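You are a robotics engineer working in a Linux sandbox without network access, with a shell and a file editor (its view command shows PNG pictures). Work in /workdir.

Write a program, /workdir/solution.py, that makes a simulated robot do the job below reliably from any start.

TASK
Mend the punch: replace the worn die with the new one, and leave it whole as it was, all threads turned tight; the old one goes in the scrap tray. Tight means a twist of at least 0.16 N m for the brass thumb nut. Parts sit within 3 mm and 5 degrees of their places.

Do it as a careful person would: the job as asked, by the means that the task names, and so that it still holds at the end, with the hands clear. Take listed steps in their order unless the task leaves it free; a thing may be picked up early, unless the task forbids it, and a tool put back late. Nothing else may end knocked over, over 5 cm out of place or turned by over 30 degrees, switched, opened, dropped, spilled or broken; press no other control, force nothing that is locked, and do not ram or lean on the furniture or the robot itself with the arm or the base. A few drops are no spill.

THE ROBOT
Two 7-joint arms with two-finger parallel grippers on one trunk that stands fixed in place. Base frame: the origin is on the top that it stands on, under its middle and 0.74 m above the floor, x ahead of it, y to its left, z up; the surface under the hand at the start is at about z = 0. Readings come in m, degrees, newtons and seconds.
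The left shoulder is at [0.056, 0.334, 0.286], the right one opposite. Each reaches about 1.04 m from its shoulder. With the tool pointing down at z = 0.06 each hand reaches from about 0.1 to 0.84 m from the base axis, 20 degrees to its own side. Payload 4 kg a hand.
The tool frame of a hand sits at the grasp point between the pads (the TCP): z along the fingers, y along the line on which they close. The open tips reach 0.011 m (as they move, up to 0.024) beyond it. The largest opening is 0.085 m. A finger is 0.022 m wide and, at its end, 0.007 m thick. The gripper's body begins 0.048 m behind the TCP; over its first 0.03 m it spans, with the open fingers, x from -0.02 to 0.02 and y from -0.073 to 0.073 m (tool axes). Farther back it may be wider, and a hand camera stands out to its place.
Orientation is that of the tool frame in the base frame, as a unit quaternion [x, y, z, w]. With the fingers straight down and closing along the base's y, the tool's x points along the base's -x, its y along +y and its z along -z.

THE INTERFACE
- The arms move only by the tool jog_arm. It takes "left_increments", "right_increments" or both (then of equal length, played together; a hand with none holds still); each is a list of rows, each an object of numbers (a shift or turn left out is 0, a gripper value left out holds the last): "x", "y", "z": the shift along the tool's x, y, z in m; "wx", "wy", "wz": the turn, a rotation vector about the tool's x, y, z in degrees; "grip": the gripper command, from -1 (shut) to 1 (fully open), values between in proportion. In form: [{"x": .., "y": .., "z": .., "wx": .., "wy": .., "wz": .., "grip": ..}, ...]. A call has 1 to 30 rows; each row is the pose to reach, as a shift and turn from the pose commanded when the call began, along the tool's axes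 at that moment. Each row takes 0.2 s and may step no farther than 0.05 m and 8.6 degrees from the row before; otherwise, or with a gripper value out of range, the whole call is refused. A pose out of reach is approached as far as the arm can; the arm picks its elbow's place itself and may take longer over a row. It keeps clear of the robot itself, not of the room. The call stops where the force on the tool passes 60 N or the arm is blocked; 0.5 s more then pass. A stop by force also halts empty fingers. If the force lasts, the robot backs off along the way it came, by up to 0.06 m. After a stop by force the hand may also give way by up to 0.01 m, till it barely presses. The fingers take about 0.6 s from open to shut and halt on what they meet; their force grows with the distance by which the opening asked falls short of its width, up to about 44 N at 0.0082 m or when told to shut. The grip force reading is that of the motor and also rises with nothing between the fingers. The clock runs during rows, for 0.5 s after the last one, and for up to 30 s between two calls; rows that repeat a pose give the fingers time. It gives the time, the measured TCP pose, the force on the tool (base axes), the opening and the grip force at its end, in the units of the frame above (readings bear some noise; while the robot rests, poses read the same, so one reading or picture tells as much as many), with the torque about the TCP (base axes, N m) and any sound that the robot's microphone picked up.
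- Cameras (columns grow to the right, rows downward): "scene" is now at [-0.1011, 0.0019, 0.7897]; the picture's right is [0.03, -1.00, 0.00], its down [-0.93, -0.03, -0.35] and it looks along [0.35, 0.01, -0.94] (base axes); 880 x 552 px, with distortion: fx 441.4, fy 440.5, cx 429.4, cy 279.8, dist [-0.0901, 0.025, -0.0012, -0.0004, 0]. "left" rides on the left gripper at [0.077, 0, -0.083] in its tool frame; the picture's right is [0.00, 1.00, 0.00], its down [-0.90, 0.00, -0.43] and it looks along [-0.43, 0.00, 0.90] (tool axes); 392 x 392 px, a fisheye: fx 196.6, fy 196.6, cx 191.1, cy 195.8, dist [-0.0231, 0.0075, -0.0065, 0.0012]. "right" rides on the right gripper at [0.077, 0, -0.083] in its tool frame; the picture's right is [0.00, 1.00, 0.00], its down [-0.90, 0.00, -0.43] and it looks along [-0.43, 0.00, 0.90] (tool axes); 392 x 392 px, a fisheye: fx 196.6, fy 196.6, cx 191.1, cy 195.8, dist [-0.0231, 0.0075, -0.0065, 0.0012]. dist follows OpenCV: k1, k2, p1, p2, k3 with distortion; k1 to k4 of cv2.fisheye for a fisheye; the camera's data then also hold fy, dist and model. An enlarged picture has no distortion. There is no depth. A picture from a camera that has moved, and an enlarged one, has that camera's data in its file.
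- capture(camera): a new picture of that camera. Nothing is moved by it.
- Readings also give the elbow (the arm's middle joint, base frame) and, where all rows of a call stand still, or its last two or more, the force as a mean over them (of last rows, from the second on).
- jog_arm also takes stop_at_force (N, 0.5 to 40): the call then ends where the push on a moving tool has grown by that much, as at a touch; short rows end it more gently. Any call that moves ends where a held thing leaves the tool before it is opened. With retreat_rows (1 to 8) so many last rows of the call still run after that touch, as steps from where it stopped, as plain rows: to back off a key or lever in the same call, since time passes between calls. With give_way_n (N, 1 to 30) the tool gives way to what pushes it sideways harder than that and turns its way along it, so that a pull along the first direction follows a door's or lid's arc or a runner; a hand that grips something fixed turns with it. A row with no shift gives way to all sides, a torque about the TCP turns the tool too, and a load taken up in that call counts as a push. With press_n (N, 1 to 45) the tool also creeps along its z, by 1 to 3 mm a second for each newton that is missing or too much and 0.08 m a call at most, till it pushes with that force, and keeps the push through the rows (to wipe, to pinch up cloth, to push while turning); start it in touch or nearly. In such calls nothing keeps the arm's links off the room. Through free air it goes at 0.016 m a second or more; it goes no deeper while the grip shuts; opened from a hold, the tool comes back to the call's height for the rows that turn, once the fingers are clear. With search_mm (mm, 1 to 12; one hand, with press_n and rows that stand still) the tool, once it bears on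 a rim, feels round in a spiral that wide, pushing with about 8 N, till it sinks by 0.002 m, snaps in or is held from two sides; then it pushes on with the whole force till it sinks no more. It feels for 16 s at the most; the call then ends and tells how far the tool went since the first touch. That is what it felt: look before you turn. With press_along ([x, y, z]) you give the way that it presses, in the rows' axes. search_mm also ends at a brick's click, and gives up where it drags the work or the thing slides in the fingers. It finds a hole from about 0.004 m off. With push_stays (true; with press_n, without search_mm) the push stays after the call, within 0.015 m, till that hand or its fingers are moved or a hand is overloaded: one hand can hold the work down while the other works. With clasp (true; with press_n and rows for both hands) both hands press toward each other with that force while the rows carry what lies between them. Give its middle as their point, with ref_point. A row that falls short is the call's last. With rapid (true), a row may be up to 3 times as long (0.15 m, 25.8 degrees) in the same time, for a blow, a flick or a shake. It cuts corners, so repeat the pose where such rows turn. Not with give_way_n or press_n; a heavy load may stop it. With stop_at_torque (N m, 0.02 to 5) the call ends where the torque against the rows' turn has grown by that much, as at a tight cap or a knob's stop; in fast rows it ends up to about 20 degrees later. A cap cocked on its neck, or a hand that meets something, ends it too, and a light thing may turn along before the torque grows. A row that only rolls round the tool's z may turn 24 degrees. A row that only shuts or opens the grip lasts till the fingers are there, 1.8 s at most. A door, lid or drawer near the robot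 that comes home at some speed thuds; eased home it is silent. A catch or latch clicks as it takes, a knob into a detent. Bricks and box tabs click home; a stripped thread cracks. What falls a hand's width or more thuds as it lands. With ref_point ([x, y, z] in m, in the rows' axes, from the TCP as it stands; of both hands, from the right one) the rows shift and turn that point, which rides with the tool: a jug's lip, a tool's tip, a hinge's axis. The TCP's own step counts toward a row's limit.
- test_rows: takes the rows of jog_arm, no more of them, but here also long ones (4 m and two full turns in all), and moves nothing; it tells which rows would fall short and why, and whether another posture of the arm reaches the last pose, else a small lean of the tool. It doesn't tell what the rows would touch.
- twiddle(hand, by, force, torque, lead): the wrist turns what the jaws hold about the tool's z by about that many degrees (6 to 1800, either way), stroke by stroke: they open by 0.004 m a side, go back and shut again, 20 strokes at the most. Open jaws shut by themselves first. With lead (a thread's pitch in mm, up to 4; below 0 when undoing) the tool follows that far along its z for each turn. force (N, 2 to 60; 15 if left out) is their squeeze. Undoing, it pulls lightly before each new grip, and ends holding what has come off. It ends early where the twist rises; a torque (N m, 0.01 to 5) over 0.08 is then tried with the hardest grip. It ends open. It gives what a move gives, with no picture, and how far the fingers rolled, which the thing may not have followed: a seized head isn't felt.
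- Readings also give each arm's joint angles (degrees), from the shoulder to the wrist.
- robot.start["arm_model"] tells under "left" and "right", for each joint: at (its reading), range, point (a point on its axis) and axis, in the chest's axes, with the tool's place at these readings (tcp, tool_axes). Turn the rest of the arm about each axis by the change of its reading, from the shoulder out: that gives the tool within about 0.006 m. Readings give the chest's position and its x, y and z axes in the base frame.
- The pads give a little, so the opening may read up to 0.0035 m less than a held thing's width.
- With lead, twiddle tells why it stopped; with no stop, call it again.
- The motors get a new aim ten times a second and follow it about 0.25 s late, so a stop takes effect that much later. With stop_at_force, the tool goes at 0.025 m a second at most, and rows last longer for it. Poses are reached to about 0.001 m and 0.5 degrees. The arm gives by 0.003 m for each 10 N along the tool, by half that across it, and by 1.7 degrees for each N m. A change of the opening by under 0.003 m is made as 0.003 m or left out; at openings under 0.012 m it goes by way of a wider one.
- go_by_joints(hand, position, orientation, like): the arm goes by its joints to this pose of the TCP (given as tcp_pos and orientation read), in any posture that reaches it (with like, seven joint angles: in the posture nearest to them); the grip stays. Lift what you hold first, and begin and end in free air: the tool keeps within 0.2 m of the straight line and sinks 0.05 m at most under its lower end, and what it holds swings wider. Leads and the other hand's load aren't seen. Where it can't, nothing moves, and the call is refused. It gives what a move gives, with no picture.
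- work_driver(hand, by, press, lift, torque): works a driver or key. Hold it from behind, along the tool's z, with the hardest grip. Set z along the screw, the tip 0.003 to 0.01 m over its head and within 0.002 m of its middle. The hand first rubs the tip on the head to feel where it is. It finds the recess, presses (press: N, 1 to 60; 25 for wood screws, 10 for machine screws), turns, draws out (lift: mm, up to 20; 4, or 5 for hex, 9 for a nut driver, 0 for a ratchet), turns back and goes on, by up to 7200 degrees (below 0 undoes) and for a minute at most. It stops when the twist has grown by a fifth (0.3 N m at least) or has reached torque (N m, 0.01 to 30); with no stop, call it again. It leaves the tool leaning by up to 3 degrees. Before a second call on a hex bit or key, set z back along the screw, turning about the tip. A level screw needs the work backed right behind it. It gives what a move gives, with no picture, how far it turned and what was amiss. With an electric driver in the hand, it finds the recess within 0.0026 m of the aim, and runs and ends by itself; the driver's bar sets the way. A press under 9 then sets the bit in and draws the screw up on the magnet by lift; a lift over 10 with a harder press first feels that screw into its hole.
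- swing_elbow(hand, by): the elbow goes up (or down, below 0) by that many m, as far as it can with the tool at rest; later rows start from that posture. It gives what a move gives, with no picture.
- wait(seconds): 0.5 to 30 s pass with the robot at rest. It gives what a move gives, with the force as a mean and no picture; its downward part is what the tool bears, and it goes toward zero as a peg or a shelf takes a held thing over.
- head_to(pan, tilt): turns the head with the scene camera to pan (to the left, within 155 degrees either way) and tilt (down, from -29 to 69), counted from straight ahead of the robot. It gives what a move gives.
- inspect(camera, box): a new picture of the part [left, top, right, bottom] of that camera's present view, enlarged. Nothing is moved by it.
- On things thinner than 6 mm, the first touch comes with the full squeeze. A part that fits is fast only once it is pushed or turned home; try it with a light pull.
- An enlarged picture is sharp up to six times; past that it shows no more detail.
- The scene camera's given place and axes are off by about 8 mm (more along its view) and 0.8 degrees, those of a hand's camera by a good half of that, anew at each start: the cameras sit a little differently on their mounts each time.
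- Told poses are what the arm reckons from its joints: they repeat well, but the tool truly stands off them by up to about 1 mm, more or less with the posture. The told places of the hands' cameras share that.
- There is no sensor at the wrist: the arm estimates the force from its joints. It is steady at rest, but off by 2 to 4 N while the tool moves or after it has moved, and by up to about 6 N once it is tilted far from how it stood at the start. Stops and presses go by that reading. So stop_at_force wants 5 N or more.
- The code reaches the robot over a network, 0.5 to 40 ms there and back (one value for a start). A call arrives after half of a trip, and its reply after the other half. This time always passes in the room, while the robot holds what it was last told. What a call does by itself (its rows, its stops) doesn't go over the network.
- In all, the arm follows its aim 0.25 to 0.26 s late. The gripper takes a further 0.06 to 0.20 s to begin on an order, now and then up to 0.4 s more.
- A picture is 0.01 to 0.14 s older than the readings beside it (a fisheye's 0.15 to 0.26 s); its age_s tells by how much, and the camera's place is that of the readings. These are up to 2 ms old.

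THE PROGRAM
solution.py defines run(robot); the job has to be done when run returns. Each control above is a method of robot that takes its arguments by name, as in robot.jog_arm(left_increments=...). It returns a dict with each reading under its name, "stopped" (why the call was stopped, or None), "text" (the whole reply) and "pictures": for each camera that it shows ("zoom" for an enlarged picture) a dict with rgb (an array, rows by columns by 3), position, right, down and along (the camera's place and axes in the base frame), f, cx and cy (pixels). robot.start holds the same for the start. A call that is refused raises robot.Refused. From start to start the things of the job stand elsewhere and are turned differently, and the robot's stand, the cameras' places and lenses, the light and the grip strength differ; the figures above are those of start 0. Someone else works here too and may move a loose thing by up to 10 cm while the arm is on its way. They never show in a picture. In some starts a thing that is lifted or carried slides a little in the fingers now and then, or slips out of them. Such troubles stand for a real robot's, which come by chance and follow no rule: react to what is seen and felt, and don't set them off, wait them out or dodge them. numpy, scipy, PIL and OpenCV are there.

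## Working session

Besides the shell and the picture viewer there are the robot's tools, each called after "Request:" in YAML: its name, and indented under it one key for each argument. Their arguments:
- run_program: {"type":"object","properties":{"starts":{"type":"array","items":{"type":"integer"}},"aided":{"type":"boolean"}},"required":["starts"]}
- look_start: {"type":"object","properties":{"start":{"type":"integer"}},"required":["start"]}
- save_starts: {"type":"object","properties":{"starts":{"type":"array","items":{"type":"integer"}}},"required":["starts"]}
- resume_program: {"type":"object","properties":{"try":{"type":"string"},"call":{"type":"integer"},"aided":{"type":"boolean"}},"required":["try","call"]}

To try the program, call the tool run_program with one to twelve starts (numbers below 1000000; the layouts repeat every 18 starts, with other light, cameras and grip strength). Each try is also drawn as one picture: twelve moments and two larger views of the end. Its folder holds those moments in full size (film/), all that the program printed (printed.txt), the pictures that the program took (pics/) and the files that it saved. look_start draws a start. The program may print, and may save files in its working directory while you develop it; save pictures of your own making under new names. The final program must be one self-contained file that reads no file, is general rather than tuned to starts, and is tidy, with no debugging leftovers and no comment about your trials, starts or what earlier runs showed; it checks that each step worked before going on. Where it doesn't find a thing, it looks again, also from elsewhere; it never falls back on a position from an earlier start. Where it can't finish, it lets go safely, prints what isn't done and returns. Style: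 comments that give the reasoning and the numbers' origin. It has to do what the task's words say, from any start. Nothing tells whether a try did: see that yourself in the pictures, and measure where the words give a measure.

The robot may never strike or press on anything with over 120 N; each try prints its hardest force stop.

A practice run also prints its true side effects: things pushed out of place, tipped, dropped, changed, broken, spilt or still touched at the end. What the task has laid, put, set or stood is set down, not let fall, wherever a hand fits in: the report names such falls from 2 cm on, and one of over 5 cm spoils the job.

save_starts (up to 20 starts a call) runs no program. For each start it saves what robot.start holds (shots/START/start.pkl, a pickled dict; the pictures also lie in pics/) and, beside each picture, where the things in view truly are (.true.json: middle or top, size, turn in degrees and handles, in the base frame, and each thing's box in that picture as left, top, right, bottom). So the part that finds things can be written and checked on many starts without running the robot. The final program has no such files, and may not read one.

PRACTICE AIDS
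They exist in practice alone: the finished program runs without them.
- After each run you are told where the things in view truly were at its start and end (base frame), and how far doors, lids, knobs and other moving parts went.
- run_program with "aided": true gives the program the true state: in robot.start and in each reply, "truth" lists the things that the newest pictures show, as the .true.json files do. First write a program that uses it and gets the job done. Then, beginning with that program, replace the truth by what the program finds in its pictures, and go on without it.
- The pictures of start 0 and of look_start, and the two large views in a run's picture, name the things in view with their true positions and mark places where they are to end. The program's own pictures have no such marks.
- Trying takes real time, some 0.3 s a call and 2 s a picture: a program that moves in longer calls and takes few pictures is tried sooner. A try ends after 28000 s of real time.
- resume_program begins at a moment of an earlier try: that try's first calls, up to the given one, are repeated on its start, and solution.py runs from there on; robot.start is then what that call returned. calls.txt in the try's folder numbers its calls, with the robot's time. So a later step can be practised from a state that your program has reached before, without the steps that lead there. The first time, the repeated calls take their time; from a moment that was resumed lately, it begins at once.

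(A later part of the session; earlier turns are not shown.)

```bash
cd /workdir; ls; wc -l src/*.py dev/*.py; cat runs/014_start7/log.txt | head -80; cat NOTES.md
```

```text
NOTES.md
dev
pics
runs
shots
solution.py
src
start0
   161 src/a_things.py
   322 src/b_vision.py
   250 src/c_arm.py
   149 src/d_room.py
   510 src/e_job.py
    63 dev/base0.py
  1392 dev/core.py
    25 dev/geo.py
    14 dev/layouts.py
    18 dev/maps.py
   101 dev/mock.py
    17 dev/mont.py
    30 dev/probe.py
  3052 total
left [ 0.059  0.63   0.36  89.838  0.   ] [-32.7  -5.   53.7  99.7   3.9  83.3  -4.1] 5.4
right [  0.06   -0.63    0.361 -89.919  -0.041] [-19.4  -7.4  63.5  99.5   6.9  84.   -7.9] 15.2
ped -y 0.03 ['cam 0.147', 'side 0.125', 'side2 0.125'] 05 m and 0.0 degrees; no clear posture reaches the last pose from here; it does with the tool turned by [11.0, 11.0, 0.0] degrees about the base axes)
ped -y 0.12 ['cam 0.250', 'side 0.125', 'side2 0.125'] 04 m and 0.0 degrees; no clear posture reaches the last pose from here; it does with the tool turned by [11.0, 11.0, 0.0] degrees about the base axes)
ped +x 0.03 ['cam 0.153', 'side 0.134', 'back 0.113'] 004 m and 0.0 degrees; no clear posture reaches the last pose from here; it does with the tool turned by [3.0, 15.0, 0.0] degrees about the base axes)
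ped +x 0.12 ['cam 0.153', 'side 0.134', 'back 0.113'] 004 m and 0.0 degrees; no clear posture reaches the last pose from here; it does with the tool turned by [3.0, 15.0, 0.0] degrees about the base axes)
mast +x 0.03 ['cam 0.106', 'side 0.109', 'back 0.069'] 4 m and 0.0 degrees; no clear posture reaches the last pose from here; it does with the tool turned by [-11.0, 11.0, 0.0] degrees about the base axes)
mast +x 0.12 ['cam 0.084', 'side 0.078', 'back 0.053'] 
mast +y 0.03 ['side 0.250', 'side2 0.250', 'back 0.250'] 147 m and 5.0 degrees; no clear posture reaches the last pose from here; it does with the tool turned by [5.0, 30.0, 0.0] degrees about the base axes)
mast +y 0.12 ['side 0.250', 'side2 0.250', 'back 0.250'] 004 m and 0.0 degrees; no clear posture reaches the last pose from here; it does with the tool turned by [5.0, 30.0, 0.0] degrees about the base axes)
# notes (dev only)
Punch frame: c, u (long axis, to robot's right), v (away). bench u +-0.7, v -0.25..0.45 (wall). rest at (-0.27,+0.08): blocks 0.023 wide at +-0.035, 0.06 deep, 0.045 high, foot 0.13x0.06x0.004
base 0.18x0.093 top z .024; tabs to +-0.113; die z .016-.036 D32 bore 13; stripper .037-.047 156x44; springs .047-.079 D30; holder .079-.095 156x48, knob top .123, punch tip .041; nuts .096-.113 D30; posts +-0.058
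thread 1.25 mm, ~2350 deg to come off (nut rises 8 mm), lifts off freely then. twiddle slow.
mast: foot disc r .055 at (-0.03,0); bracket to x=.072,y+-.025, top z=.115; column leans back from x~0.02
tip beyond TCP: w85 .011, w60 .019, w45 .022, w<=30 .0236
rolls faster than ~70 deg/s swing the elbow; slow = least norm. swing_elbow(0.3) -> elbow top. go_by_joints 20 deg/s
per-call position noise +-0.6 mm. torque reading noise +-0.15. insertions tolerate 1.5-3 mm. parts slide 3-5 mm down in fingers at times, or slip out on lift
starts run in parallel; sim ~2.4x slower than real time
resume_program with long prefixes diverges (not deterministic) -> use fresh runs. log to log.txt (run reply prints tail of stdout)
```

```bash
cd /workdir; cat src/a_things.py src/b_vision.py
```

```text
"""Mend the punch: swap its worn die for the new one and build it up again.

The punch is a stack on two posts: die, stripper plate, two springs, holder plate and
two thumb nuts. One arm takes the stack down, parks the parts, changes the die and
builds the stack up in the leaflet's order. The other arm only helps where the first
does not reach. Sizes are those of the parts; every place comes from the pictures.

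Lengths are in m, angles in degrees and places in the robot's base frame.
"""
from collections import namedtuple
from dataclasses import dataclass, replace
from itertools import product

import cv2
import numpy as np
from scipy import ndimage
from scipy.optimize import least_squares
from scipy.spatial.transform import Rotation


class Trouble(Exception):
    """A step did not work; it may be worth another try."""


class Lost(Trouble):
    """A part is not in the fingers, or not where it was left."""


def wrap(angle, period=360):
    return (angle + period / 2) % period - period / 2


def heading(vector):
    return np.degrees(np.arctan2(vector[..., 1], vector[..., 0]))


def toward(angle):
    """The level unit vector with this heading."""
    angle = np.radians(angle)
    return np.stack([np.cos(angle), np.sin(angle), np.zeros_like(angle)], -1)


def apart(a, b):
    """The distance between two places, seen from above."""
    return np.linalg.norm(a[..., :2] - b[..., :2], axis=-1)


# ------------------------------------------------------------------------- things

# An upright block or pin in a thing's own frame: u along it, v across it, z up.
# With a taper, half_v shrinks by that much for each m of height.
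Solid = namedtuple("Solid", "u v half_u half_v radius low high colour taper", defaults=(0.0,))


def block(length, width, low, high, colour=None, u=0.0, v=0.0):
    return Solid(u, v, length / 2, width / 2, 0.0, low, high, colour)


def pin(diameter, low, high, colour=None, u=0.0):
    return Solid(u, 0.0, 0.0, 0.0, diameter / 2, low, high, colour)


@dataclass(frozen=True)
class Kind:
    solids: tuple         # the first is the main body
    margin: float = 0.003  # room that a hand leaves round it
    bores: tuple = ()     # (u, diameter) of the holes in the body's top
    seat: float = 0.0     # height of the body's underside in the whole punch
    tips: float = 0.0     # height of the finger tips over that underside in a grip

    @property
    def body(self):
        return self.solids[0]

    @property
    def round(self):
        return self.body.radius > 0

    @property
    def width(self):
        return 2 * (self.body.half_v + self.body.radius)

    @property
    def extent(self):
        return max(np.hypot(abs(s.u) + s.half_u, abs(s.v) + s.half_v) + s.radius for s in self.solids)


# Sizes as measured on the parts. The finger tips stay 1.5 mm or more over whatever
# a part rests on; the die sits 8 mm deep in its pocket, so they stay higher there.
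POSTS = (-0.058, 0.058)
STUD_TOP = 0.110
NUT = Kind((pin(0.030, 0, 0.017, "brass"),), bores=((0, 0.0085),), seat=0.096, tips=0.0035)
SPRING = Kind((pin(0.030, 0, 0.032, "red"),), bores=((0, 0.017),), seat=0.047, tips=0.009)
NEW_DIE = Kind((pin(0.032, 0, 0.020, "steel"),), bores=((0, 0.013),), seat=0.016, tips=0.010)
WORN_DIE = replace(NEW_DIE, solids=(pin(0.032, 0, 0.020, "amber"),))
STRIPPER = Kind((block(0.156, 0.044, 0, 0.010, "amber"),),
                bores=tuple((u, 0.017) for u in POSTS), seat=0.037, tips=0.0015)
HOLDER = Kind((block(0.156, 0.048, 0, 0.016, "steel"), pin(0.020, 0.016, 0.044, "dark"),
               pin(0.012, -0.038, 0)),
              bores=tuple((u, 0.017) for u in POSTS), seat=0.079, tips=-0.004)
BASE = Kind((block(0.180, 0.093, 0, 0.024, "blue"), block(0.226, 0.030, 0, 0.004),
             *(pin(0.016, 0.024, 0.096, u=u) for u in POSTS),
             *(pin(0.008, 0.096, STUD_TOP, u=u) for u in POSTS)))
REST_TOP = 0.045
REST = Kind((block(0.130, 0.060, 0, 0.004, "wood"),
             *(block(0.023, 0.060, 0.004, REST_TOP, "wood", u=u) for u in (-0.035, 0.035))), 0.006)
TRAY = Kind((block(0.140, 0.100, 0, 0.005, "red"),
             *(block(0.005, 0.100, 0.005, 0.032, "red", u=u) for u in (-0.0675, 0.0675)),
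             *(block(0.140, 0.005, 0.005, 0.032, "red", v=v) for v in (-0.0475, 0.0475))), 0.008)
LEAFLET = Kind((block(0.420, 0.265, 0, 0.265)._replace(taper=0.5),), 0.008)     # an A3 card, propped up
WALL = Kind((block(3.0, 1.0, 0, 2.0, v=0.5),), 0.02)

# The robot's own fixed parts: the head's mast with its foot, and an arm's pedestal.
MAST = Kind((block(0.175, 0.060, 0, 0.8, u=-0.0625), block(0.072, 0.050, 0, 0.115, u=0.036),
             pin(0.110, 0, 0.015, u=-0.030)), 0.010)
PEDESTAL = Kind((pin(0.092, 0, 0.34),), 0.020)

# The stack from the bottom up, as the leaflet lists it: name, kind and place along the base.
STACK = (("worn die", WORN_DIE, 0.0), ("stripper plate", STRIPPER, 0.0),
         ("left spring", SPRING, POSTS[0]), ("right spring", SPRING, POSTS[1]), ("holder plate", HOLDER, 0.0),
         ("left nut", NUT, POSTS[0]), ("right nut", NUT, POSTS[1]))
WHOLE_PUNCH = Kind(BASE.solids[:1] + tuple(
    s._replace(u=u, low=s.low + kind.seat, high=s.high + kind.seat)
    for _, kind, u in STACK[1:] for s in kind.solids if s.colour))


@dataclass(eq=False)
class Thing:
    name: str
    kind: Kind
    foot: np.ndarray      # the middle of its body's underside
    yaw: float = 0.0      # the heading of its u axis

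    def at(self, u=0.0, v=0.0, z=0.0):
        """Base-frame points for coordinates in the thing's own frame."""
        u, v, z = (np.asarray(c, float)[..., None] for c in (u, v, z))
        return self.foot + u * toward(self.yaw) + v * toward(self.yaw + 90) + z * [0, 0, 1]

    @property
    def top(self):
        return self.at(z=self.kind.body.high)

    def take_place_of(self, other):
        self.foot, self.yaw = other.foot, other.yaw

    def outline(self, solid, z):
        if solid.radius:
            u, v = solid.radius * toward(np.arange(0, 360, 20))[:, :2].T
        else:
            u = solid.half_u * np.array([1, 1, -1, -1])
            v = (solid.half_v - solid.taper * z) * np.array([1, -1, -1, 1])
        return self.at(solid.u + u, solid.v + v, z)

    def beside(self, solid, points):
        """How far the points lie to the side of one of its solids."""
        offset = points[..., :2] - self.at(solid.u, solid.v)[:2]
        u = np.abs(offset @ toward(self.yaw)[:2]) - solid.half_u
        v = np.abs(offset @ toward(self.yaw + 90)[:2]) - solid.half_v
        if solid.taper:
            v += solid.taper * np.clip(points[..., 2], 0, solid.high)
        return np.where((u > 0) & (v > 0), np.hypot(u, v), np.maximum(u, v)) - solid.radius


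# ------------------------------------------------------------------------- seeing

GOOD_FIT = 0.55     # least score of a fit by edges; clutter stays under it


class Grid:
    """A level square of points; rows run along the base's x, columns along its y."""

    def __init__(self, middle, half, step):
        self.count = int(np.ceil(half / step))
        self.middle, self.step = np.array(middle, float), step
        self.shape = (2 * self.count + 1,) * 2

    def point(self, row, column):
        cells = np.stack([row - self.count, column - self.count, np.zeros_like(row)], -1)
        return self.middle + self.step * cells

    def points(self):
        return self.point(*np.indices(self.shape))

    def cell(self, points):
        return (points[..., :2] - self.middle[:2]) / self.step + self.count

    def read(self, image, points):
        cell = np.clip(np.rint(self.cell(points)).astype(int), 0, 2 * self.count)
        return image[cell[..., 0], cell[..., 1]]


class View:
    """A picture with its camera. Colours are given as shares of the bench's own grey,
    which takes out the camera's brightness and colour cast."""

    def __init__(self, picture, spheres):
        self.picture, self.spheres = picture, spheres
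        self.rgb = cv2.GaussianBlur(np.asarray(picture["rgb"], np.float32), (0, 0), 0.6)
        self.grey = np.ones(3, np.float32)
        self.correct(np.zeros(6))

    def correct(self, mount):
        """Allow for the camera's true seat: a shift and a turn (rad) in its own axes."""
        told = np.column_stack([self.picture[axis] for axis in ("right", "down", "along")])
        self.eye = np.asarray(self.picture["position"]) + told @ mount[:3]
        self.axes = told @ Rotation.from_rotvec(mount[3:]).as_matrix()

    def pixels(self, points):
        lens = self.picture
        x, y, z = np.moveaxis((points - self.eye) @ self.axes, -1, 0)
        across = np.hypot(x, y) + 1e-9
        # No lens here sees 70 degrees (1.22 rad) off its axis; the lens models fold back beyond.
        angle = np.minimum(np.arctan2(across, z), 1.22)
        if lens.get("model") == "fisheye":
            scale = angle * np.polyval([*lens["dist"][::-1], 1], angle ** 2) / across
        else:
            scale = np.tan(angle) / across
        x, y = x * scale, y * scale
        if lens.get("model") == "radial":
            k1, k2, p1, p2, k3 = lens["dist"]
            r2 = x * x + y * y
            gain = np.polyval([k3, k2, k1, 1], r2)
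            x, y = (x * gain + 2 * p1 * x * y + p2 * (r2 + 2 * x * x),
                    y * gain + p1 * (r2 + 2 * y * y) + 2 * p2 * x * y)
        return np.stack([lens["cx"] + lens["f"] * x, lens["cy"] + lens.get("fy", lens["f"]) * y], -1)

    def colours(self, points):
        """The colours at a table (rows by columns) of points."""
        where = self.pixels(points).astype(np.float32)
        return cv2.remap(self.rgb, where, None, cv2.INTER_LINEAR, borderMode=cv2.BORDER_REPLICATE) / self.grey

    def shows(self, points):
        """Which points lie in the picture and are not hidden by the robot."""
        where = self.pixels(points)
        shown = ((where > 1) & (where < np.array(self.rgb.shape[1::-1]) - 2)).all(-1)
        rays = points - self.eye
        rays /= np.linalg.norm(rays, axis=-1, keepdims=True)
        if self.picture.get("model") == "fisheye":
            shown &= rays @ self.axes[:, 2] > np.cos(np.radians(58))    # its round field
        for *middle, radius in self.spheres:
            line = middle - self.eye
            if line @ line > radius ** 2:
                shown &= rays @ line < np.sqrt(line @ line - radius ** 2)
        return shown

    def cast(self, points, z):
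        """Where the lines of sight through the points meet the level z."""
        rays = points - self.eye
        return self.eye + rays * (z - self.eye[2]) / rays[..., 2:]

    def pixel_size(self, point):
        return 0.001 / np.linalg.norm(self.pixels(point + 0.001 * self.axes[:, 0]) - self.pixels(point))

    def balance(self, points=None):
        """Take the grey from points of bare bench; most of what lies just ahead of the robot is."""
        if points is None:
            points = Grid((0.2, 0, 0), 0.45, 0.01).points()[25:65].reshape(-1, 3)
        self.grey = np.median((self.colours(points[None])[0] * self.grey)[self.shows(points)], 0)
        return self


def has_colour(colours, name):
    """Sort colours (as shares of the bench's grey) into the few that the things have."""
    red, green, blue = np.moveaxis(colours, -1, 0)
    light = colours.mean(-1)
    if name == "red":
        return np.maximum(green, blue) < 0.55 * red
    if name == "amber":     # yellow paint and rust
        return (blue < 0.8 * red) & (blue < green) & (green > 0.55 * red) & (green < 1.05 * red)
    if name == "wood":      # paler than paint
        return has_colour(colours, "amber") & (blue > 0.5 * red)
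    if name == "brass":     # its glare can be plain white
        return has_colour(colours, "amber") | (light > 1.05)
    if name == "blue":
        return (red < 0.82 * blue) & (light < 0.85)
    if name == "dark":
        return light < 0.55
    return (light > 0.6) & (colours.min(-1) > 0.72 * colours.max(-1))      # bare steel


def draw(view, grid, thing):
    """How the thing looks to the view, cast on the grid: each cell's solid, counted from 1."""
    image = np.zeros(grid.shape, np.uint8)
    for number, solid in sorted(enumerate(thing.kind.solids, 1), key=lambda item: item[1].high):
        corners = np.vstack([thing.outline(solid, z) for z in (solid.low, solid.high)])
        cells = grid.cell(view.cast(corners, grid.middle[2]))[:, ::-1]
        cv2.fillConvexPoly(image, cv2.convexHull(np.rint(cells * 16).astype(np.int32)), number, shift=4)
    return image


def match_colours(view, thing, slack, yaws):
    """Slide the thing's drawing over the picture, by up to slack and at each yaw.
    Returns the best score (1: all of it in view, in the right colours) and that place."""
    kind = thing.kind
    tall = max(solid.high for solid in kind.solids)
    level = thing.at(z=tall / 2)
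    small = Grid(level, kind.extent + tall / 2 + 0.01, 0.002)
    large = Grid(level, kind.extent + tall / 2 + 0.01 + slack, 0.002)
    colours, shown = view.colours(large.points()), view.shows(large.points())
    names = np.array([None] + [solid.colour for solid in kind.solids])
    agree = {name: (shown * (2.0 * has_colour(colours, name) - 1)).astype(np.float32) for name in set(names[1:])}
    best = (-np.inf, None)
    for yaw in yaws:
        drawing = draw(view, small, replace(thing, yaw=yaw))
        scores = []
        for name, agreement in agree.items():
            stencil = (names == name)[drawing].astype(np.float32)
            area = stencil.sum()
            if name and area > 50:      # slivers tell nothing
                scores.append(cv2.matchTemplate(agreement, stencil / area, cv2.TM_CCORR))
        score = np.mean(scores, 0)
        row, column = np.unravel_index(score.argmax(), score.shape)
        if score[row, column] > best[0]:
            shift = large.point(row + small.count, column + small.count) - level
            best = (score[row, column], replace(thing, foot=thing.foot + shift, yaw=yaw))
    return best


def find_by_colour(view, thing, reach):
    """Search for a large thing within reach of its place, from patches of its main colour."""
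    grid = Grid(thing.top, reach + thing.kind.extent, 0.004)
    mask = has_colour(view.colours(grid.points()), thing.kind.body.colour) & view.shows(grid.points())
    share = cv2.GaussianBlur(mask.astype(np.float32), (0, 0), 0.015 / grid.step)
    peaks = np.argwhere((share == ndimage.maximum_filter(share, 21)) & (share > 0.3))
    best = (-np.inf, None)
    for cell in sorted(peaks, key=lambda cell: -share[tuple(cell)])[:10]:
        seed = replace(thing, foot=np.r_[grid.point(*cell)[:2], thing.foot[2]])
        best = max(best, match_colours(view, seed, 0.08, thing.yaw + np.arange(-90, 90, 10)), key=lambda b: b[0])
    if best[1] is None:
        return best
    return match_colours(view, best[1], 0.01, best[1].yaw + np.arange(-7, 8))


def edges(thing, eye=None):
    """Points on the edges of the body's top, with their level normals; seen from an eye,
    also those of its lower edge that face the eye."""
    body, rows = thing.kind.body, []

    def ring(u, radius, count):
        rows.extend((u + radius * c, radius * s, body.high, c, s)
                    for c, s, _ in toward(np.arange(count) * 360 / count))

    if body.radius:
        ring(0, body.radius, 60)
    for side in () if body.radius else (-1, 1):
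        rows.extend((t * body.half_u, side * body.half_v, body.high, 0, side) for t in np.linspace(-0.9, 0.9, 24))
        rows.extend((side * body.half_u, t * body.half_v, body.high, side, 0) for t in np.linspace(-0.7, 0.7, 12))
    lower = [(u, v, body.low, c, s) for u, v, _, c, s in rows]
    for u, diameter in thing.kind.bores:
        ring(u, diameter / 2, 30)
    count = len(rows)
    u, v, z, c, s = np.array(rows + lower).T
    points, normals = thing.at(u, v, z), thing.at(c, s) - thing.foot
    keep = np.arange(len(points)) < count
    if eye is not None and thing.kind is not NUT:       # a nut's rim overhangs its foot
        sight = eye - points
        keep |= (sight * normals).sum(1) > 0.2 * sight[:, 2]
    return points[keep], normals[keep]


def edge_scores(view, thing, reach, yaws):
    """How well the picture's edges run along the thing's own, for each yaw and each shift
    up to reach: 1 where all do, about 0 on clutter. Returns the shifts' grid as well."""
    step = max(view.pixel_size(thing.top), reach / 300, 0.0006)
    large, small = Grid(thing.top, reach + thing.kind.extent + 0.02, step), Grid(thing.top, thing.kind.extent + 0.02, step)
    image = cv2.GaussianBlur(np.sqrt(view.colours(large.points())), (0, 0), 0.9)
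    along_x, along_y = np.gradient(image, axis=(0, 1))
    # Squaring the slopes as complex numbers doubles their angle, so light-to-dark and
    # dark-to-light count alike. Slopes under 0.008 a cell are grain and shading.
    slope = ((along_x + 1j * along_y) ** 2).mean(-1)
    slope *= view.shows(large.points()) / (np.abs(slope) + 0.008 ** 2)
    field = np.dstack([slope.real, slope.imag]).astype(np.float32)
    scores = []
    for yaw in yaws:
        points, normals = edges(replace(thing, yaw=yaw), view.eye if reach < 0.04 else None)
        cells = np.clip(np.rint(small.cell(view.cast(points, thing.top[2]))).astype(int), 0, 2 * small.count)
        stencil = np.zeros((*small.shape, 2), np.float32)
        np.add.at(stencil, tuple(cells.T), toward(2 * heading(normals))[:, :2] / len(points))
        scores.append(cv2.matchTemplate(field, stencil, cv2.TM_CCORR))
    return np.array(scores), Grid(thing.foot, (large.count - small.count - 0.5) * step, step)


def refine(view, thing, free_height=False):
    """Fit the thing's edges to the picture's, to a fraction of a pixel.
    Returns the share of its edges that were met, and the fitted thing."""
    pixel = view.pixel_size(thing.top)
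    steps = np.linspace(-1, 1, 25)
    for window in np.maximum((0.003, 0.002, 0.0012, 0.0008, 0.0008), 1.5 * pixel):
        points, normals = edges(thing, view.eye)
        lines = points[:, None] + window * steps[:, None] * normals[:, None]
        span = max(pixel, 0.0003) * normals[:, None]
        change = np.linalg.norm(np.sqrt(view.colours(lines + span)) - np.sqrt(view.colours(lines - span)), axis=-1)
        peak = (change * (1 - 0.3 * steps ** 2)).argmax(1)
        clear = (change.max(1) > 0.04) & (peak > 0) & (peak < len(steps) - 1) & view.shows(points)
        offsets = window * steps[peak]
        # How each edge point seems to move with x, y, height and yaw (as an arc at a post).
        sight = points - view.eye
        effect = np.column_stack([normals[:, :2], (sight * normals).sum(1) / -sight[:, 2] * free_height,
                                  np.cross(points - thing.foot, normals)[:, 2] / POSTS[1]])
        weights = clear * 1.0
        for _ in range(6):
            weighted = effect.T * weights
            shift = np.linalg.solve(weighted @ effect + 1e-3 * np.eye(4), weighted @ offsets)
            misfit = offsets - effect @ shift
            weights = clear / (1 + (4 * misfit / window) ** 2) ** 2
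        thing = replace(thing, foot=thing.foot + shift[:3], yaw=thing.yaw + np.degrees(shift[3] / POSTS[1]))
    return np.mean(clear & (np.abs(misfit) < max(0.0005, 0.6 * pixel))), thing


def top_has_colour(view, thing):
    """The share of the body's top, just inside its edge, that has the body's colour."""
    body = thing.kind.body
    points = thing.top + 0.8 * (thing.outline(body, body.high) - thing.top)
    return has_colour(view.colours(points[None]), body.colour).mean()


def find_by_edges(view, thing, reach, yaws=(0,)):
    """Search for a part within reach of its place. Returns (score, part), the best first."""
    yaws = thing.yaw + np.array(yaws)
    scores, grid = edge_scores(view, thing, reach, yaws)
    score = scores.max(0)
    peaks = np.argwhere((score == ndimage.maximum_filter(score, 7)) & (score > 0.2))
    found = []
    for row, column in sorted(peaks, key=lambda cell: -score[tuple(cell)])[:8]:
        met, fitted = refine(view, replace(thing, foot=grid.point(row, column), yaw=yaws[scores[:, row, column].argmax()]))
        if top_has_colour(view, fitted) >= 0.5:
            found.append(((met + score[row, column]) / 2, fitted))
    return sorted(found, key=lambda item: -item[0])


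def find_in_hand(view, part):
    """Fit a held part, which may have slid down in the fingers. Returns (score, part)."""
    fits = [refine(view, replace(part, foot=part.foot - (0, 0, slide)), True) for slide in (0, 0.003, 0.006, 0.009)]
    return max(fits, key=lambda fit: fit[0])


def surround(thing, margin):
    """Points round the body's top, with a margin: what a close look has to take in."""
    outline = thing.outline(thing.kind.body, thing.kind.body.high)
    return (outline[:, None] + margin * toward(np.arange(0, 360, 45))).reshape(-1, 3)


def plain_cells(view, grid):
    """Where the view shows something smooth and grey, as the bare bench is."""
    colours = view.colours(grid.points())
    slopes = np.gradient(cv2.GaussianBlur(np.log(colours + 0.05), (0, 0), 0.8), grid.step, axis=(0, 1))
    # Shading and grain change the bench's brightness by under 0.7 % a mm; edges by more.
    return (np.hypot(*slopes).mean(-1) < 7) & has_colour(colours, "steel")


def grown(mask, by, grid):
    return ndimage.distance_transform_edt(~mask) * grid.step <= by


def find_leaflet(view, punch):
    """The leaflet stands behind the punch and faces it: a large patch of print with bare
    bench before and beside it. Returns a score of up to 1 and the leaflet."""
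    grid = Grid(punch.at(v=0.3), 0.75, 0.003)
    printed = ~grown(~grown(~plain_cells(view, grid), 0.02, grid), 0.02, grid)
    evidence = view.shows(grid.points()) * (2.0 * printed - 1)
    body = LEAFLET.body

    def border(u, v, yaw, inset):
        """Points along the foot and the sides of its face, for many places at once."""
        along = np.linspace(-0.95, 0.95, 24)
        side = np.r_[along * body.half_u, np.sign(along) * (body.half_u - inset)]
        up = np.r_[np.full(24, inset), np.abs(along) * 0.15]
        back = np.where(up > 0, up * body.taper, up) - body.half_v
        return (punch.at(u, v)[:, None] + side[:, None] * toward(yaw)[:, None]
                + back[:, None] * toward(yaw + 90)[:, None] + np.maximum(up, 0)[:, None] * [0, 0, 1])

    def around(middle, half, step):
        axes = [m + np.arange(-h, h + s / 2, s) for m, h, s in zip(middle, half, step)]
        return np.array(list(product(*axes))).T

    places = around((0, 0.36, punch.yaw), (0.36, 0.16, 32), (0.02, 0.01, 4))
    scores = sum(sign * grid.read(evidence, view.cast(border(*places, inset), 0)).mean(1)
                 for sign, inset in ((1, 0.01), (1, 0.04), (-1, -0.02), (-1, -0.03))) / 4
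    # The patch takes in the shadow at its foot, so the card's own edges settle the place.
    places = around(places[:, scores.argmax()], (0.032, 0.024, 5), (0.004, 0.002, 0.7))
    step = np.sqrt(view.colours(border(*places, 0.003))) - np.sqrt(view.colours(border(*places, -0.003)))
    u, v, yaw = places[:, np.minimum(step.mean(-1), 0.15).mean(1).argmax()]
    return scores.max(), Thing("leaflet", LEAFLET, punch.at(u, v), yaw)
```

```bash
cd /workdir; cat src/c_arm.py src/d_room.py
```

```text
# ------------------------------------------------------------------------- arms

# A hand's pose is (x, y, z, yaw, lean): the TCP, the heading of the camera's side, and
# the lean about the closing line, by which the fingers point toward the camera's side.

UPPER_ARM, FOREARM, WRIST = 0.4208, 0.3143, 0.3095      # from the robot's arm model
WIDE_OPEN = 0.085
FINGER_HALF_WIDTH = 0.011


def tool_axes(pose):
    """The tool's x, y and z, as the columns of a matrix."""
    lean = np.radians(pose[..., 4:5])
    ahead, up = toward(pose[..., 3]), np.array([0, 0, 1.0])
    return np.stack([np.cos(lean) * ahead + np.sin(lean) * up, toward(pose[..., 3] - 90),
                     np.sin(lean) * ahead - np.cos(lean) * up], -1)


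def pose_of(place, axes):
    return np.r_[place, heading(axes[:, 1]) + 90, np.degrees(np.arcsin(axes[2, 0]))]


def raised(pose, by):
    return pose + np.array([0, 0, by, 0, 0])


def tip_depth(opening):
    """How far the finger tips stand beyond the TCP: they swing outward as they shut."""
    return np.interp(opening, (0.030, 0.045, 0.060, 0.085), (0.0236, 0.022, 0.019, 0.011))


def grip_value(opening):
    return float(np.clip(2 * opening / WIDE_OPEN - 1, -1, 1))


def hand_balls(opening, shut=None):
    """The hand as balls (x, y, z, radius in tool axes), while it goes from opening to shut."""
    tip, jaw = tip_depth(opening if shut is None else shut), opening / 2
    balls = [(0, 0, z, 0.045) for z in (-0.12, -0.17, -0.22, -0.27, -0.31)]     # palm and wrist
    balls += [(0, y, -0.066, 0.02) for y in np.linspace(-0.054, 0.054, 5)]      # linkage
    balls += [(-0.04, 0, -0.125, 0.022), (0.05, 0, -0.17, 0.04)]                # boxes on the wrist
    balls += [(0.077, 0, -0.087, 0.022)]                                        # camera
    for side in (-1, 1):
        balls.append((0, side * (jaw + 0.016), tip - 0.052, 0.016))             # knuckle
        for x in (-0.006, 0.006):                                               # pad
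            balls += [(x, side * (jaw + radius - 0.0015), tip - back, radius)
                      for back, radius in ((0.005, 0.005), (0.016, 0.0055), (0.030, 0.008))]
    return np.array(balls)


def placed(balls, pose):
    """The balls' middles in the base frame, for one pose or many."""
    return pose[..., None, :3] + balls[:, :3] @ np.swapaxes(tool_axes(pose), -1, -2)


class Hold:
    """How a part sits in the hand."""

    def __init__(self, part, pose, grip):
        self.part, self.grip = part, grip
        self.offset, self.yaw = (part.foot - pose[:3]) @ tool_axes(pose), part.yaw - pose[3]

    def centre(self):
        """The jaws push a part to their middle, and a plate square to them."""
        self.offset[1], self.yaw = 0.0, -self.grip.side

    def foot(self, pose):
        return pose[..., :3] + tool_axes(pose) @ self.offset


class Rig:
    """The robot, with its newest readings."""

    def __init__(self, robot):
        self.robot, self.readings = robot, dict(robot.start)
        self.arms = [Arm(self, "left"), Arm(self, "right")]

    def call(self, control, **arguments):
        reply = getattr(self.robot, control)(**arguments)
        self.readings.update(reply)
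        return reply

    def view(self, picture):
        """A view that knows which parts of the picture the robot itself fills."""
        mast = np.linspace((0.045, 0, 0.085, 0.04), (-0.03, 0, 0.03, 0.06), 4)
        column = np.linspace((-0.01, 0, 0.12, 0.04), (-0.15, 0, 0.6, 0.04), 16)
        return View(picture, np.vstack([mast, column] + [arm.balls() for arm in self.arms]))

    def scene_view(self, pan):
        self.call("head_to", pan=float(pan), tilt=69.0)
        self.call("wait", seconds=0.5)
        return self.view(self.call("capture", camera="scene")["pictures"]["scene"]).balance()


class Arm:
    def __init__(self, rig, side):
        self.rig, self.side = rig, side
        start = rig.robot.start
        self.shoulder = np.r_[start["arm_model"][side]["point"][0][:2], 0] + start["chest position"]
        self.parked = False
        self.hold = None
        self.mount = None       # how its camera is off its told place, once that is measured
        self.grey = None        # the bench's colour in its camera
        self.forget_aim()
        self.first_view, self.first_frame = View(start["pictures"][side], ()), self.frame()

    def read(self, name):
        return np.array(self.rig.readings[f"{self.side}_{name}"], float)

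    @property
    def opening(self):
        return float(self.read("gripper_width"))

    def frame(self):
        return self.read("tcp_pos"), Rotation.from_quat(self.read("orientation")).as_matrix()

    @property
    def pose(self):
        """The pose last commanded."""
        return pose_of(*self.aim)

    @property
    def told_pose(self):
        return pose_of(*self.frame())

    def balls(self):
        joints = [self.shoulder * (1, 1, 0), self.shoulder, self.read("elbow"), self.wrist(self.pose)]
        links = [np.linspace(np.r_[a, radius], np.r_[b, radius], 10)
                 for a, b, radius in zip(joints, joints[1:], (0.056, 0.065, 0.055))]
        hand = hand_balls(self.opening)
        return np.vstack(links + [np.c_[placed(hand, self.pose), hand[:, 3]]])

    # --- what the arm can reach

    def wrist(self, pose):
        return pose[..., :3] - WRIST * tool_axes(pose)[..., 2]

    def roll(self, pose):
        """About what the last joint has to turn, with the elbow up."""
        return wrap(pose[..., 3] - heading(pose[..., :3] - self.shoulder))

    def spare_reach(self, pose):
        """How far the wrist stays inside the shell that the elbow's range (2 to 145 degrees)
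        allows, and outside the zone over the shoulder where the arm would have to whip round."""
        line = self.wrist(pose) - self.shoulder
        distance = np.linalg.norm(line, axis=-1)
        return np.minimum.reduce([distance - 0.243, 0.735 - distance, np.hypot(line[..., 0], line[..., 1]) - 0.17])

    def strain(self, pose):
        """A cost that rises toward the ends of reach and roll, and is infinite at them."""
        spare, roll = self.spare_reach(pose), np.abs(self.roll(pose))
        cost = (np.maximum(0.06 - spare, 0) / 0.04) ** 2 + (roll / 130) ** 4
        return np.where((spare > 0.012) & (roll < 152), cost, np.inf)

    # --- moving

    def forget_aim(self):
        self.aim, self.sightings = self.frame(), 0

    def jog(self, rows, free=False, **options):
        """Run rows and keep track of the commanded pose, from which the next rows count.
        Each call lands about 0.6 mm off it, so readings taken in free air are averaged in."""
        reply = self.rig.call("jog_arm", **{f"{self.side}_increments": rows}, **options)
        place, axes = self.aim
        shift = axes @ [rows[-1].get(key, 0) for key in ("x", "y", "z")]
        turn = Rotation.from_rotvec([rows[-1].get(key, 0) for key in ("wx", "wy", "wz")], degrees=True)
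        place, axes = place + shift, axes @ turn.as_matrix()
        told_place, told_axes = self.frame()
        twist = Rotation.from_matrix(axes.T @ told_axes).as_rotvec()
        short = np.linalg.norm(told_place - place) > 0.004 or np.linalg.norm(twist) > np.radians(3)
        if reply["stopped"] or "out of reach" in reply["text"] or (free and short):
            self.forget_aim()
            return False
        if free:
            self.sightings += 1
            place = place + (told_place - place) / self.sightings
            axes = axes @ Rotation.from_rotvec(twist / self.sightings).as_matrix()
        self.aim = (place, axes)
        return True

    def rows(self, poses):
        place, axes = self.aim
        rows, last = [], np.zeros(3)
        for pose in poses:
            turn = Rotation.from_matrix(axes.T @ tool_axes(pose)).as_rotvec(degrees=True)
            if np.linalg.norm(turn - last) > 180:       # keep a roll going past half a turn
                turn *= 1 - 360 / np.linalg.norm(turn)
            last = turn
            values = np.r_[axes.T @ (pose[:3] - place), turn]
            rows.append(dict(zip(("x", "y", "z", "wx", "wy", "wz"), map(float, values))))
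        return rows

    def follow(self, poses, free=True, **options):
        """Go through the poses, one a row. Returns whether the hand got to the last."""
        return all(self.jog(self.rows(poses[i:i + 30]), free, **options) for i in range(0, len(poses), 30))

    def line(self, goal, step=0.02, **options):
        """Go straight to a pose near by, by step a row."""
        start = self.pose
        change = goal - start
        change[3] = wrap(change[3])
        count = int(max(np.linalg.norm(change[:3]) / step, np.linalg.norm(change[3:]) / 7)) + 1
        return self.follow(np.linspace(start, start + change, count + 1)[1:], **options)

    def can_follow(self, ways):
        """Ask the robot itself, which also knows its own body. It takes 30 long rows."""
        picked = [pose for way in ways for pose in way[::-len(way) // 12][::-1]]
        try:
            reply = self.rig.robot.test_rows(**{f"{self.side}_increments": self.rows(picked)})
        except self.rig.robot.Refused:
            return False
        return "fall short" not in reply["text"]

        self.jog([{"grip": grip_value(opening)}])

    def raise_elbow(self):
        """Rolling the hand lets the elbow wander; up, it is clear of the room and the mast."""
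        line = self.wrist(self.pose) - self.shoulder
        sideways = np.cross(line, (0, 0, 1))
        bend = np.cross(line, self.read("elbow") - self.shoulder)
        if sideways @ bend < np.cos(np.radians(30)) * np.linalg.norm(sideways) * np.linalg.norm(bend):
            self.rig.call("swing_elbow", hand=self.side, by=0.3)
            self.forget_aim()

    # --- looking

    def look(self, points=None):
        """A picture from the hand's camera; with points, enlarged to just take them in."""
        self.rig.call("wait", seconds=0.5)      # its pictures are up to 0.26 s old
        if points is None:
            picture = self.rig.call("capture", camera=self.side)["pictures"][self.side]
        else:
            # The camera rides on the hand, so the first picture tells where they will show.
            (place, axes), (first_place, first_axes) = self.frame(), self.first_frame
            self.first_view.correct(np.zeros(6) if self.mount is None else self.mount)
            where = self.first_view.pixels(first_place + (points - place) @ axes @ first_axes.T)
            size = len(self.first_view.rgb)
            half = min(np.ptp(where, axis=0).max(), size - 2) / 2
            middle = np.clip((where.min(0) + where.max(0)) / 2, half, size - 1 - half)
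            box = [int(value) for value in np.r_[middle - half, middle + half]]
            picture = self.rig.call("inspect", camera=self.side, box=box)["pictures"]["zoom"]
        view = self.rig.view(picture)
        if self.mount is not None:
            view.correct(self.mount)
        if self.grey is not None:
            view.grey = self.grey
        return view


# ------------------------------------------------------------------------- planning

HEADROOM = 0.018    # in passing: for a part that slides down in the fingers, and for cut corners


class Room:
    """What stands on the bench, and the ways for a hand through it."""

    def __init__(self, rig):
        self.things = [Thing("mast", MAST, np.zeros(3))]
        self.things += [Thing("pedestal", PEDESTAL, arm.shoulder * (1, 1, 0)) for arm in rig.arms]
        self.grid = Grid((0.2, 0, 0), 0.9, 0.003)
        self.bare = np.zeros(self.grid.shape, bool)
        self.room_around = np.zeros(self.grid.shape)

    def note(self, thing):
        self.things = [other for other in self.things if other.name != thing.name] + [thing]
        return thing

    def block_off(self, place):
        """Keep away from a place where something was felt."""
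        self.things.append(Thing("something", Kind((pin(0.06, 0, 0.035),)), place * (1, 1, 0)))

    def chart(self, views, punch):
        """Map the bare bench: smooth grey in large pieces round the punch. The wall stands where it ends."""
        grid, points = self.grid, self.grid.points()
        plain = np.zeros(grid.shape, bool)
        for view in views:
            hidden = np.any([draw(view, grid, thing) for thing in self.things if thing.kind is LEAFLET], 0)
            plain |= plain_cells(view, grid) & view.shows(points) & ~hidden
        pieces, count = ndimage.label(~grown(~plain, 0.012, grid))
        near = np.bincount(pieces[apart(points, punch.foot) < 0.47], minlength=count + 1) * grid.step ** 2
        self.bare = grown((pieces > 0) & (near[pieces] > 0.004), 0.012, grid) & (apart(points, punch.foot) < 0.7)
        if not self.bare.any():
            raise Trouble("no bare bench is in view")
        self.room_around = ndimage.distance_transform_edt(self.bare) * grid.step
        back = np.percentile((points[self.bare] - punch.foot) @ toward(punch.yaw + 90), 99.7)
        self.note(Thing("wall", WALL, punch.at(v=back), punch.yaw))

    def gaps(self, points, radii, skip=None, headroom=0.0):
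        """The least gap between a set of level discs and each thing but one, less the headroom.
        Low things are also passed wider, since the hand can rise over them instead."""
        gaps = []
        for thing in self.things:
            if thing is not skip:
                margin = thing.kind.margin + (headroom / 2 if thing.kind.body.high < 0.2 else 0.0)
                gaps.append(np.min([np.maximum(thing.beside(solid, points) - radii - margin,
                                               points[..., 2] - thing.foot[2] - solid.high - headroom).min(-1)
                                    for solid in thing.kind.solids], 0))
        return np.stack(gaps, -1)

    def hand_gaps(self, poses, balls, skip=None, headroom=0.0):
        return self.gaps(placed(balls, poses) - balls[:, 3:] * (0, 0, 1), balls[:, 3], skip, headroom)

    def cost(self, arm, poses, balls, skip=None, lift=0.0):
        """How ill each pose suits the arm, which also has to rise from it by lift."""
        cost = np.maximum(arm.strain(poses), arm.strain(raised(poses, lift)))
        near = np.isfinite(cost)
        gaps = self.hand_gaps(poses[near], balls, skip)
        cost[near] += np.where(gaps.min(-1) > 0, (np.maximum(1 - gaps / 0.03, 0) ** 2).sum(-1) * 3, np.inf)
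        return cost

    def lift_to_clear(self, part, foot, yaw):
        """How far a part has to rise from a place to be well clear of what is there."""
        lifts = np.arange(0.03, 0.13, 0.004)
        discs = underside(part.kind, foot + lifts[:, None] * (0, 0, 1), np.full(len(lifts), yaw))
        return lifts[(self.gaps(*discs, part, HEADROOM).min(-1) >= 0).argmax()]

    def bench_places(self, part):
        """Free places for a part, as rows of x, y, z, yaw and cost: near by, with room around."""
        feet = self.grid.points()[::5, ::5][self.room_around[::5, ::5] > 0.02]
        feet = feet[apart(feet, part.foot) < 0.55]
        yaws = (0,) if part.kind.round else np.arange(0, 360, 30)
        places = np.array([(*foot, yaw, 0) for foot in feet for yaw in yaws]).reshape(-1, 5)
        points, radii = underside(part.kind, places[:, :3], places[:, 3])
        # The bare patch already stops about 10 mm short of things, at their shadows.
        room = np.minimum(self.gaps(points - (0, 0, 1), radii, part).min(-1),
                          (self.grid.read(self.room_around, points) - radii).min(-1) + 0.01)
        places[:, 4] = 4 * apart(places, part.foot) + 4 * np.maximum(1 - room / 0.06, 0) ** 2
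        return places[room > 0.012]

    def route(self, arm, start, goal, opening, hold=None):
        """Poses, one a row, that take the hand from start to goal: up, round the shoulder
        and down, on the lowest and straightest way that is clear; None if there is none."""
        balls, part = hand_balls(opening), hold and hold.part
        ends = np.array([start, goal])
        bearings, ranges = heading(ends[:, :3] - arm.shoulder), apart(ends, arm.shoulder)
        rolls = np.array([arm.roll(start), arm.roll(goal)])
        if abs(rolls[0]) > 140:     # near half a turn only the joint tells which way round it is
            joint = arm.read("joint angles")[6] * np.sign(-arm.shoulder[1])
            rolls[0] = joint + wrap(rolls[0] - joint)
        step = 0.025 if hold else 0.04
        level = ends[:, 2].max()
        heights = [z for z in level + np.arange(-0.3, 0.4, 0.02) if ends[:, 2].min() - 0.02 < z < max(0.44, level + 0.01)]
        shapes = product(heights, (0, 0.06, -0.06, 0.12, -0.12), ((0, 1), (0, 0.5), (0.5, 1)))
        for height, bow, turning in sorted(shapes, key=lambda s: abs(s[0] - level) + 3 * abs(s[1]) - 0.1 * np.ptp(s[2])):
            t = np.linspace(0, 1, 41)
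            bearing = np.interp(t, (0, 1), bearings)
            way = np.zeros((len(t), 5))
            way[:, :3] = arm.shoulder + np.interp(t, (0, 1), ranges)[:, None] * toward(bearing)
            way[:, :3] += bow * np.sin(np.pi * t)[:, None] * toward(heading(goal - start) + 90)
            way[:, 2] = np.maximum(height, np.interp(t, (0, 1), ends[:, 2]))
            way[:, 3] = bearing + np.interp(t, turning, rolls)
            way[:, 4] = np.interp(t, turning, ends[:, 4])
            if arm.spare_reach(way).min() < min(0.008, arm.spare_reach(start) - 0.001):
                continue
            gaps = self.hand_gaps(way, balls, part, HEADROOM)
            if hold:
                discs = underside(part.kind, hold.foot(way), way[:, 3] + hold.yaw)
                gaps = np.minimum(gaps, self.gaps(*discs, part, HEADROOM))
            # A hand that starts too near something may leave it, but come no nearer.
            if (gaps >= np.minimum(self.hand_gaps(start, balls, part) - 0.001, 0)).all():
                return np.vstack([paced(np.array([start, way[0]]), step), paced(way, step),
                                  paced(np.array([way[-1], goal]), step)])
        return None


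def underside(kind, feet, yaws):
    """A part's underside as level discs (middles and radii), at many places."""
    discs = np.array([(solid.u + u, solid.low, solid.radius + 1.2 * solid.half_v) for solid in kind.solids
                      for u in np.unique(np.linspace(-0.85, 0.85, 7) * solid.half_u)])
    return feet[:, None] + discs[:, :1] * toward(yaws)[:, None] + discs[:, 1:2] * (0, 0, 1), discs[:, 2]


def paced(way, step):
    """The way in rows of at most step and 7 degrees (8.6 are allowed). The last is repeated,
    so that the arm, which follows a row late, does not cut the corner that comes next."""
    way = way.copy()
    way[:, 3] = np.unwrap(way[:, 3], period=360)
    change = np.diff(way, axis=0)
    rows = np.maximum(np.linalg.norm(change[:, :3], axis=1) / step, np.abs(change[:, 3:]).sum(1) / 7)
    rows = np.r_[0, np.cumsum(rows)]
    if rows[-1] < 0.001:
        return way[-1:]
    stops = np.r_[np.linspace(0, rows[-1], int(rows[-1]) + 2)[1:], rows[-1]]
    return np.column_stack([np.interp(stops, rows, column) for column in way.T])


def grip_pose(kind, feet, yaws, lean):
    """The hand's poses for gripping a part of this kind that stands at the feet."""
    bite = (kind.body.high - kind.tips) / 2      # from the finger tips to the middle of the contact
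    poses = np.zeros(np.shape(yaws) + (5,))
    poses[..., 3], poses[..., 4] = yaws, lean
    tilt = np.radians(lean)
    contact = feet + (0, 0, kind.tips + FINGER_HALF_WIDTH * abs(np.sin(tilt)) + bite * np.cos(tilt))
    poses[..., :3] = contact - (tip_depth(kind.width) - bite) * tool_axes(poses)[..., 2]
    return poses
```

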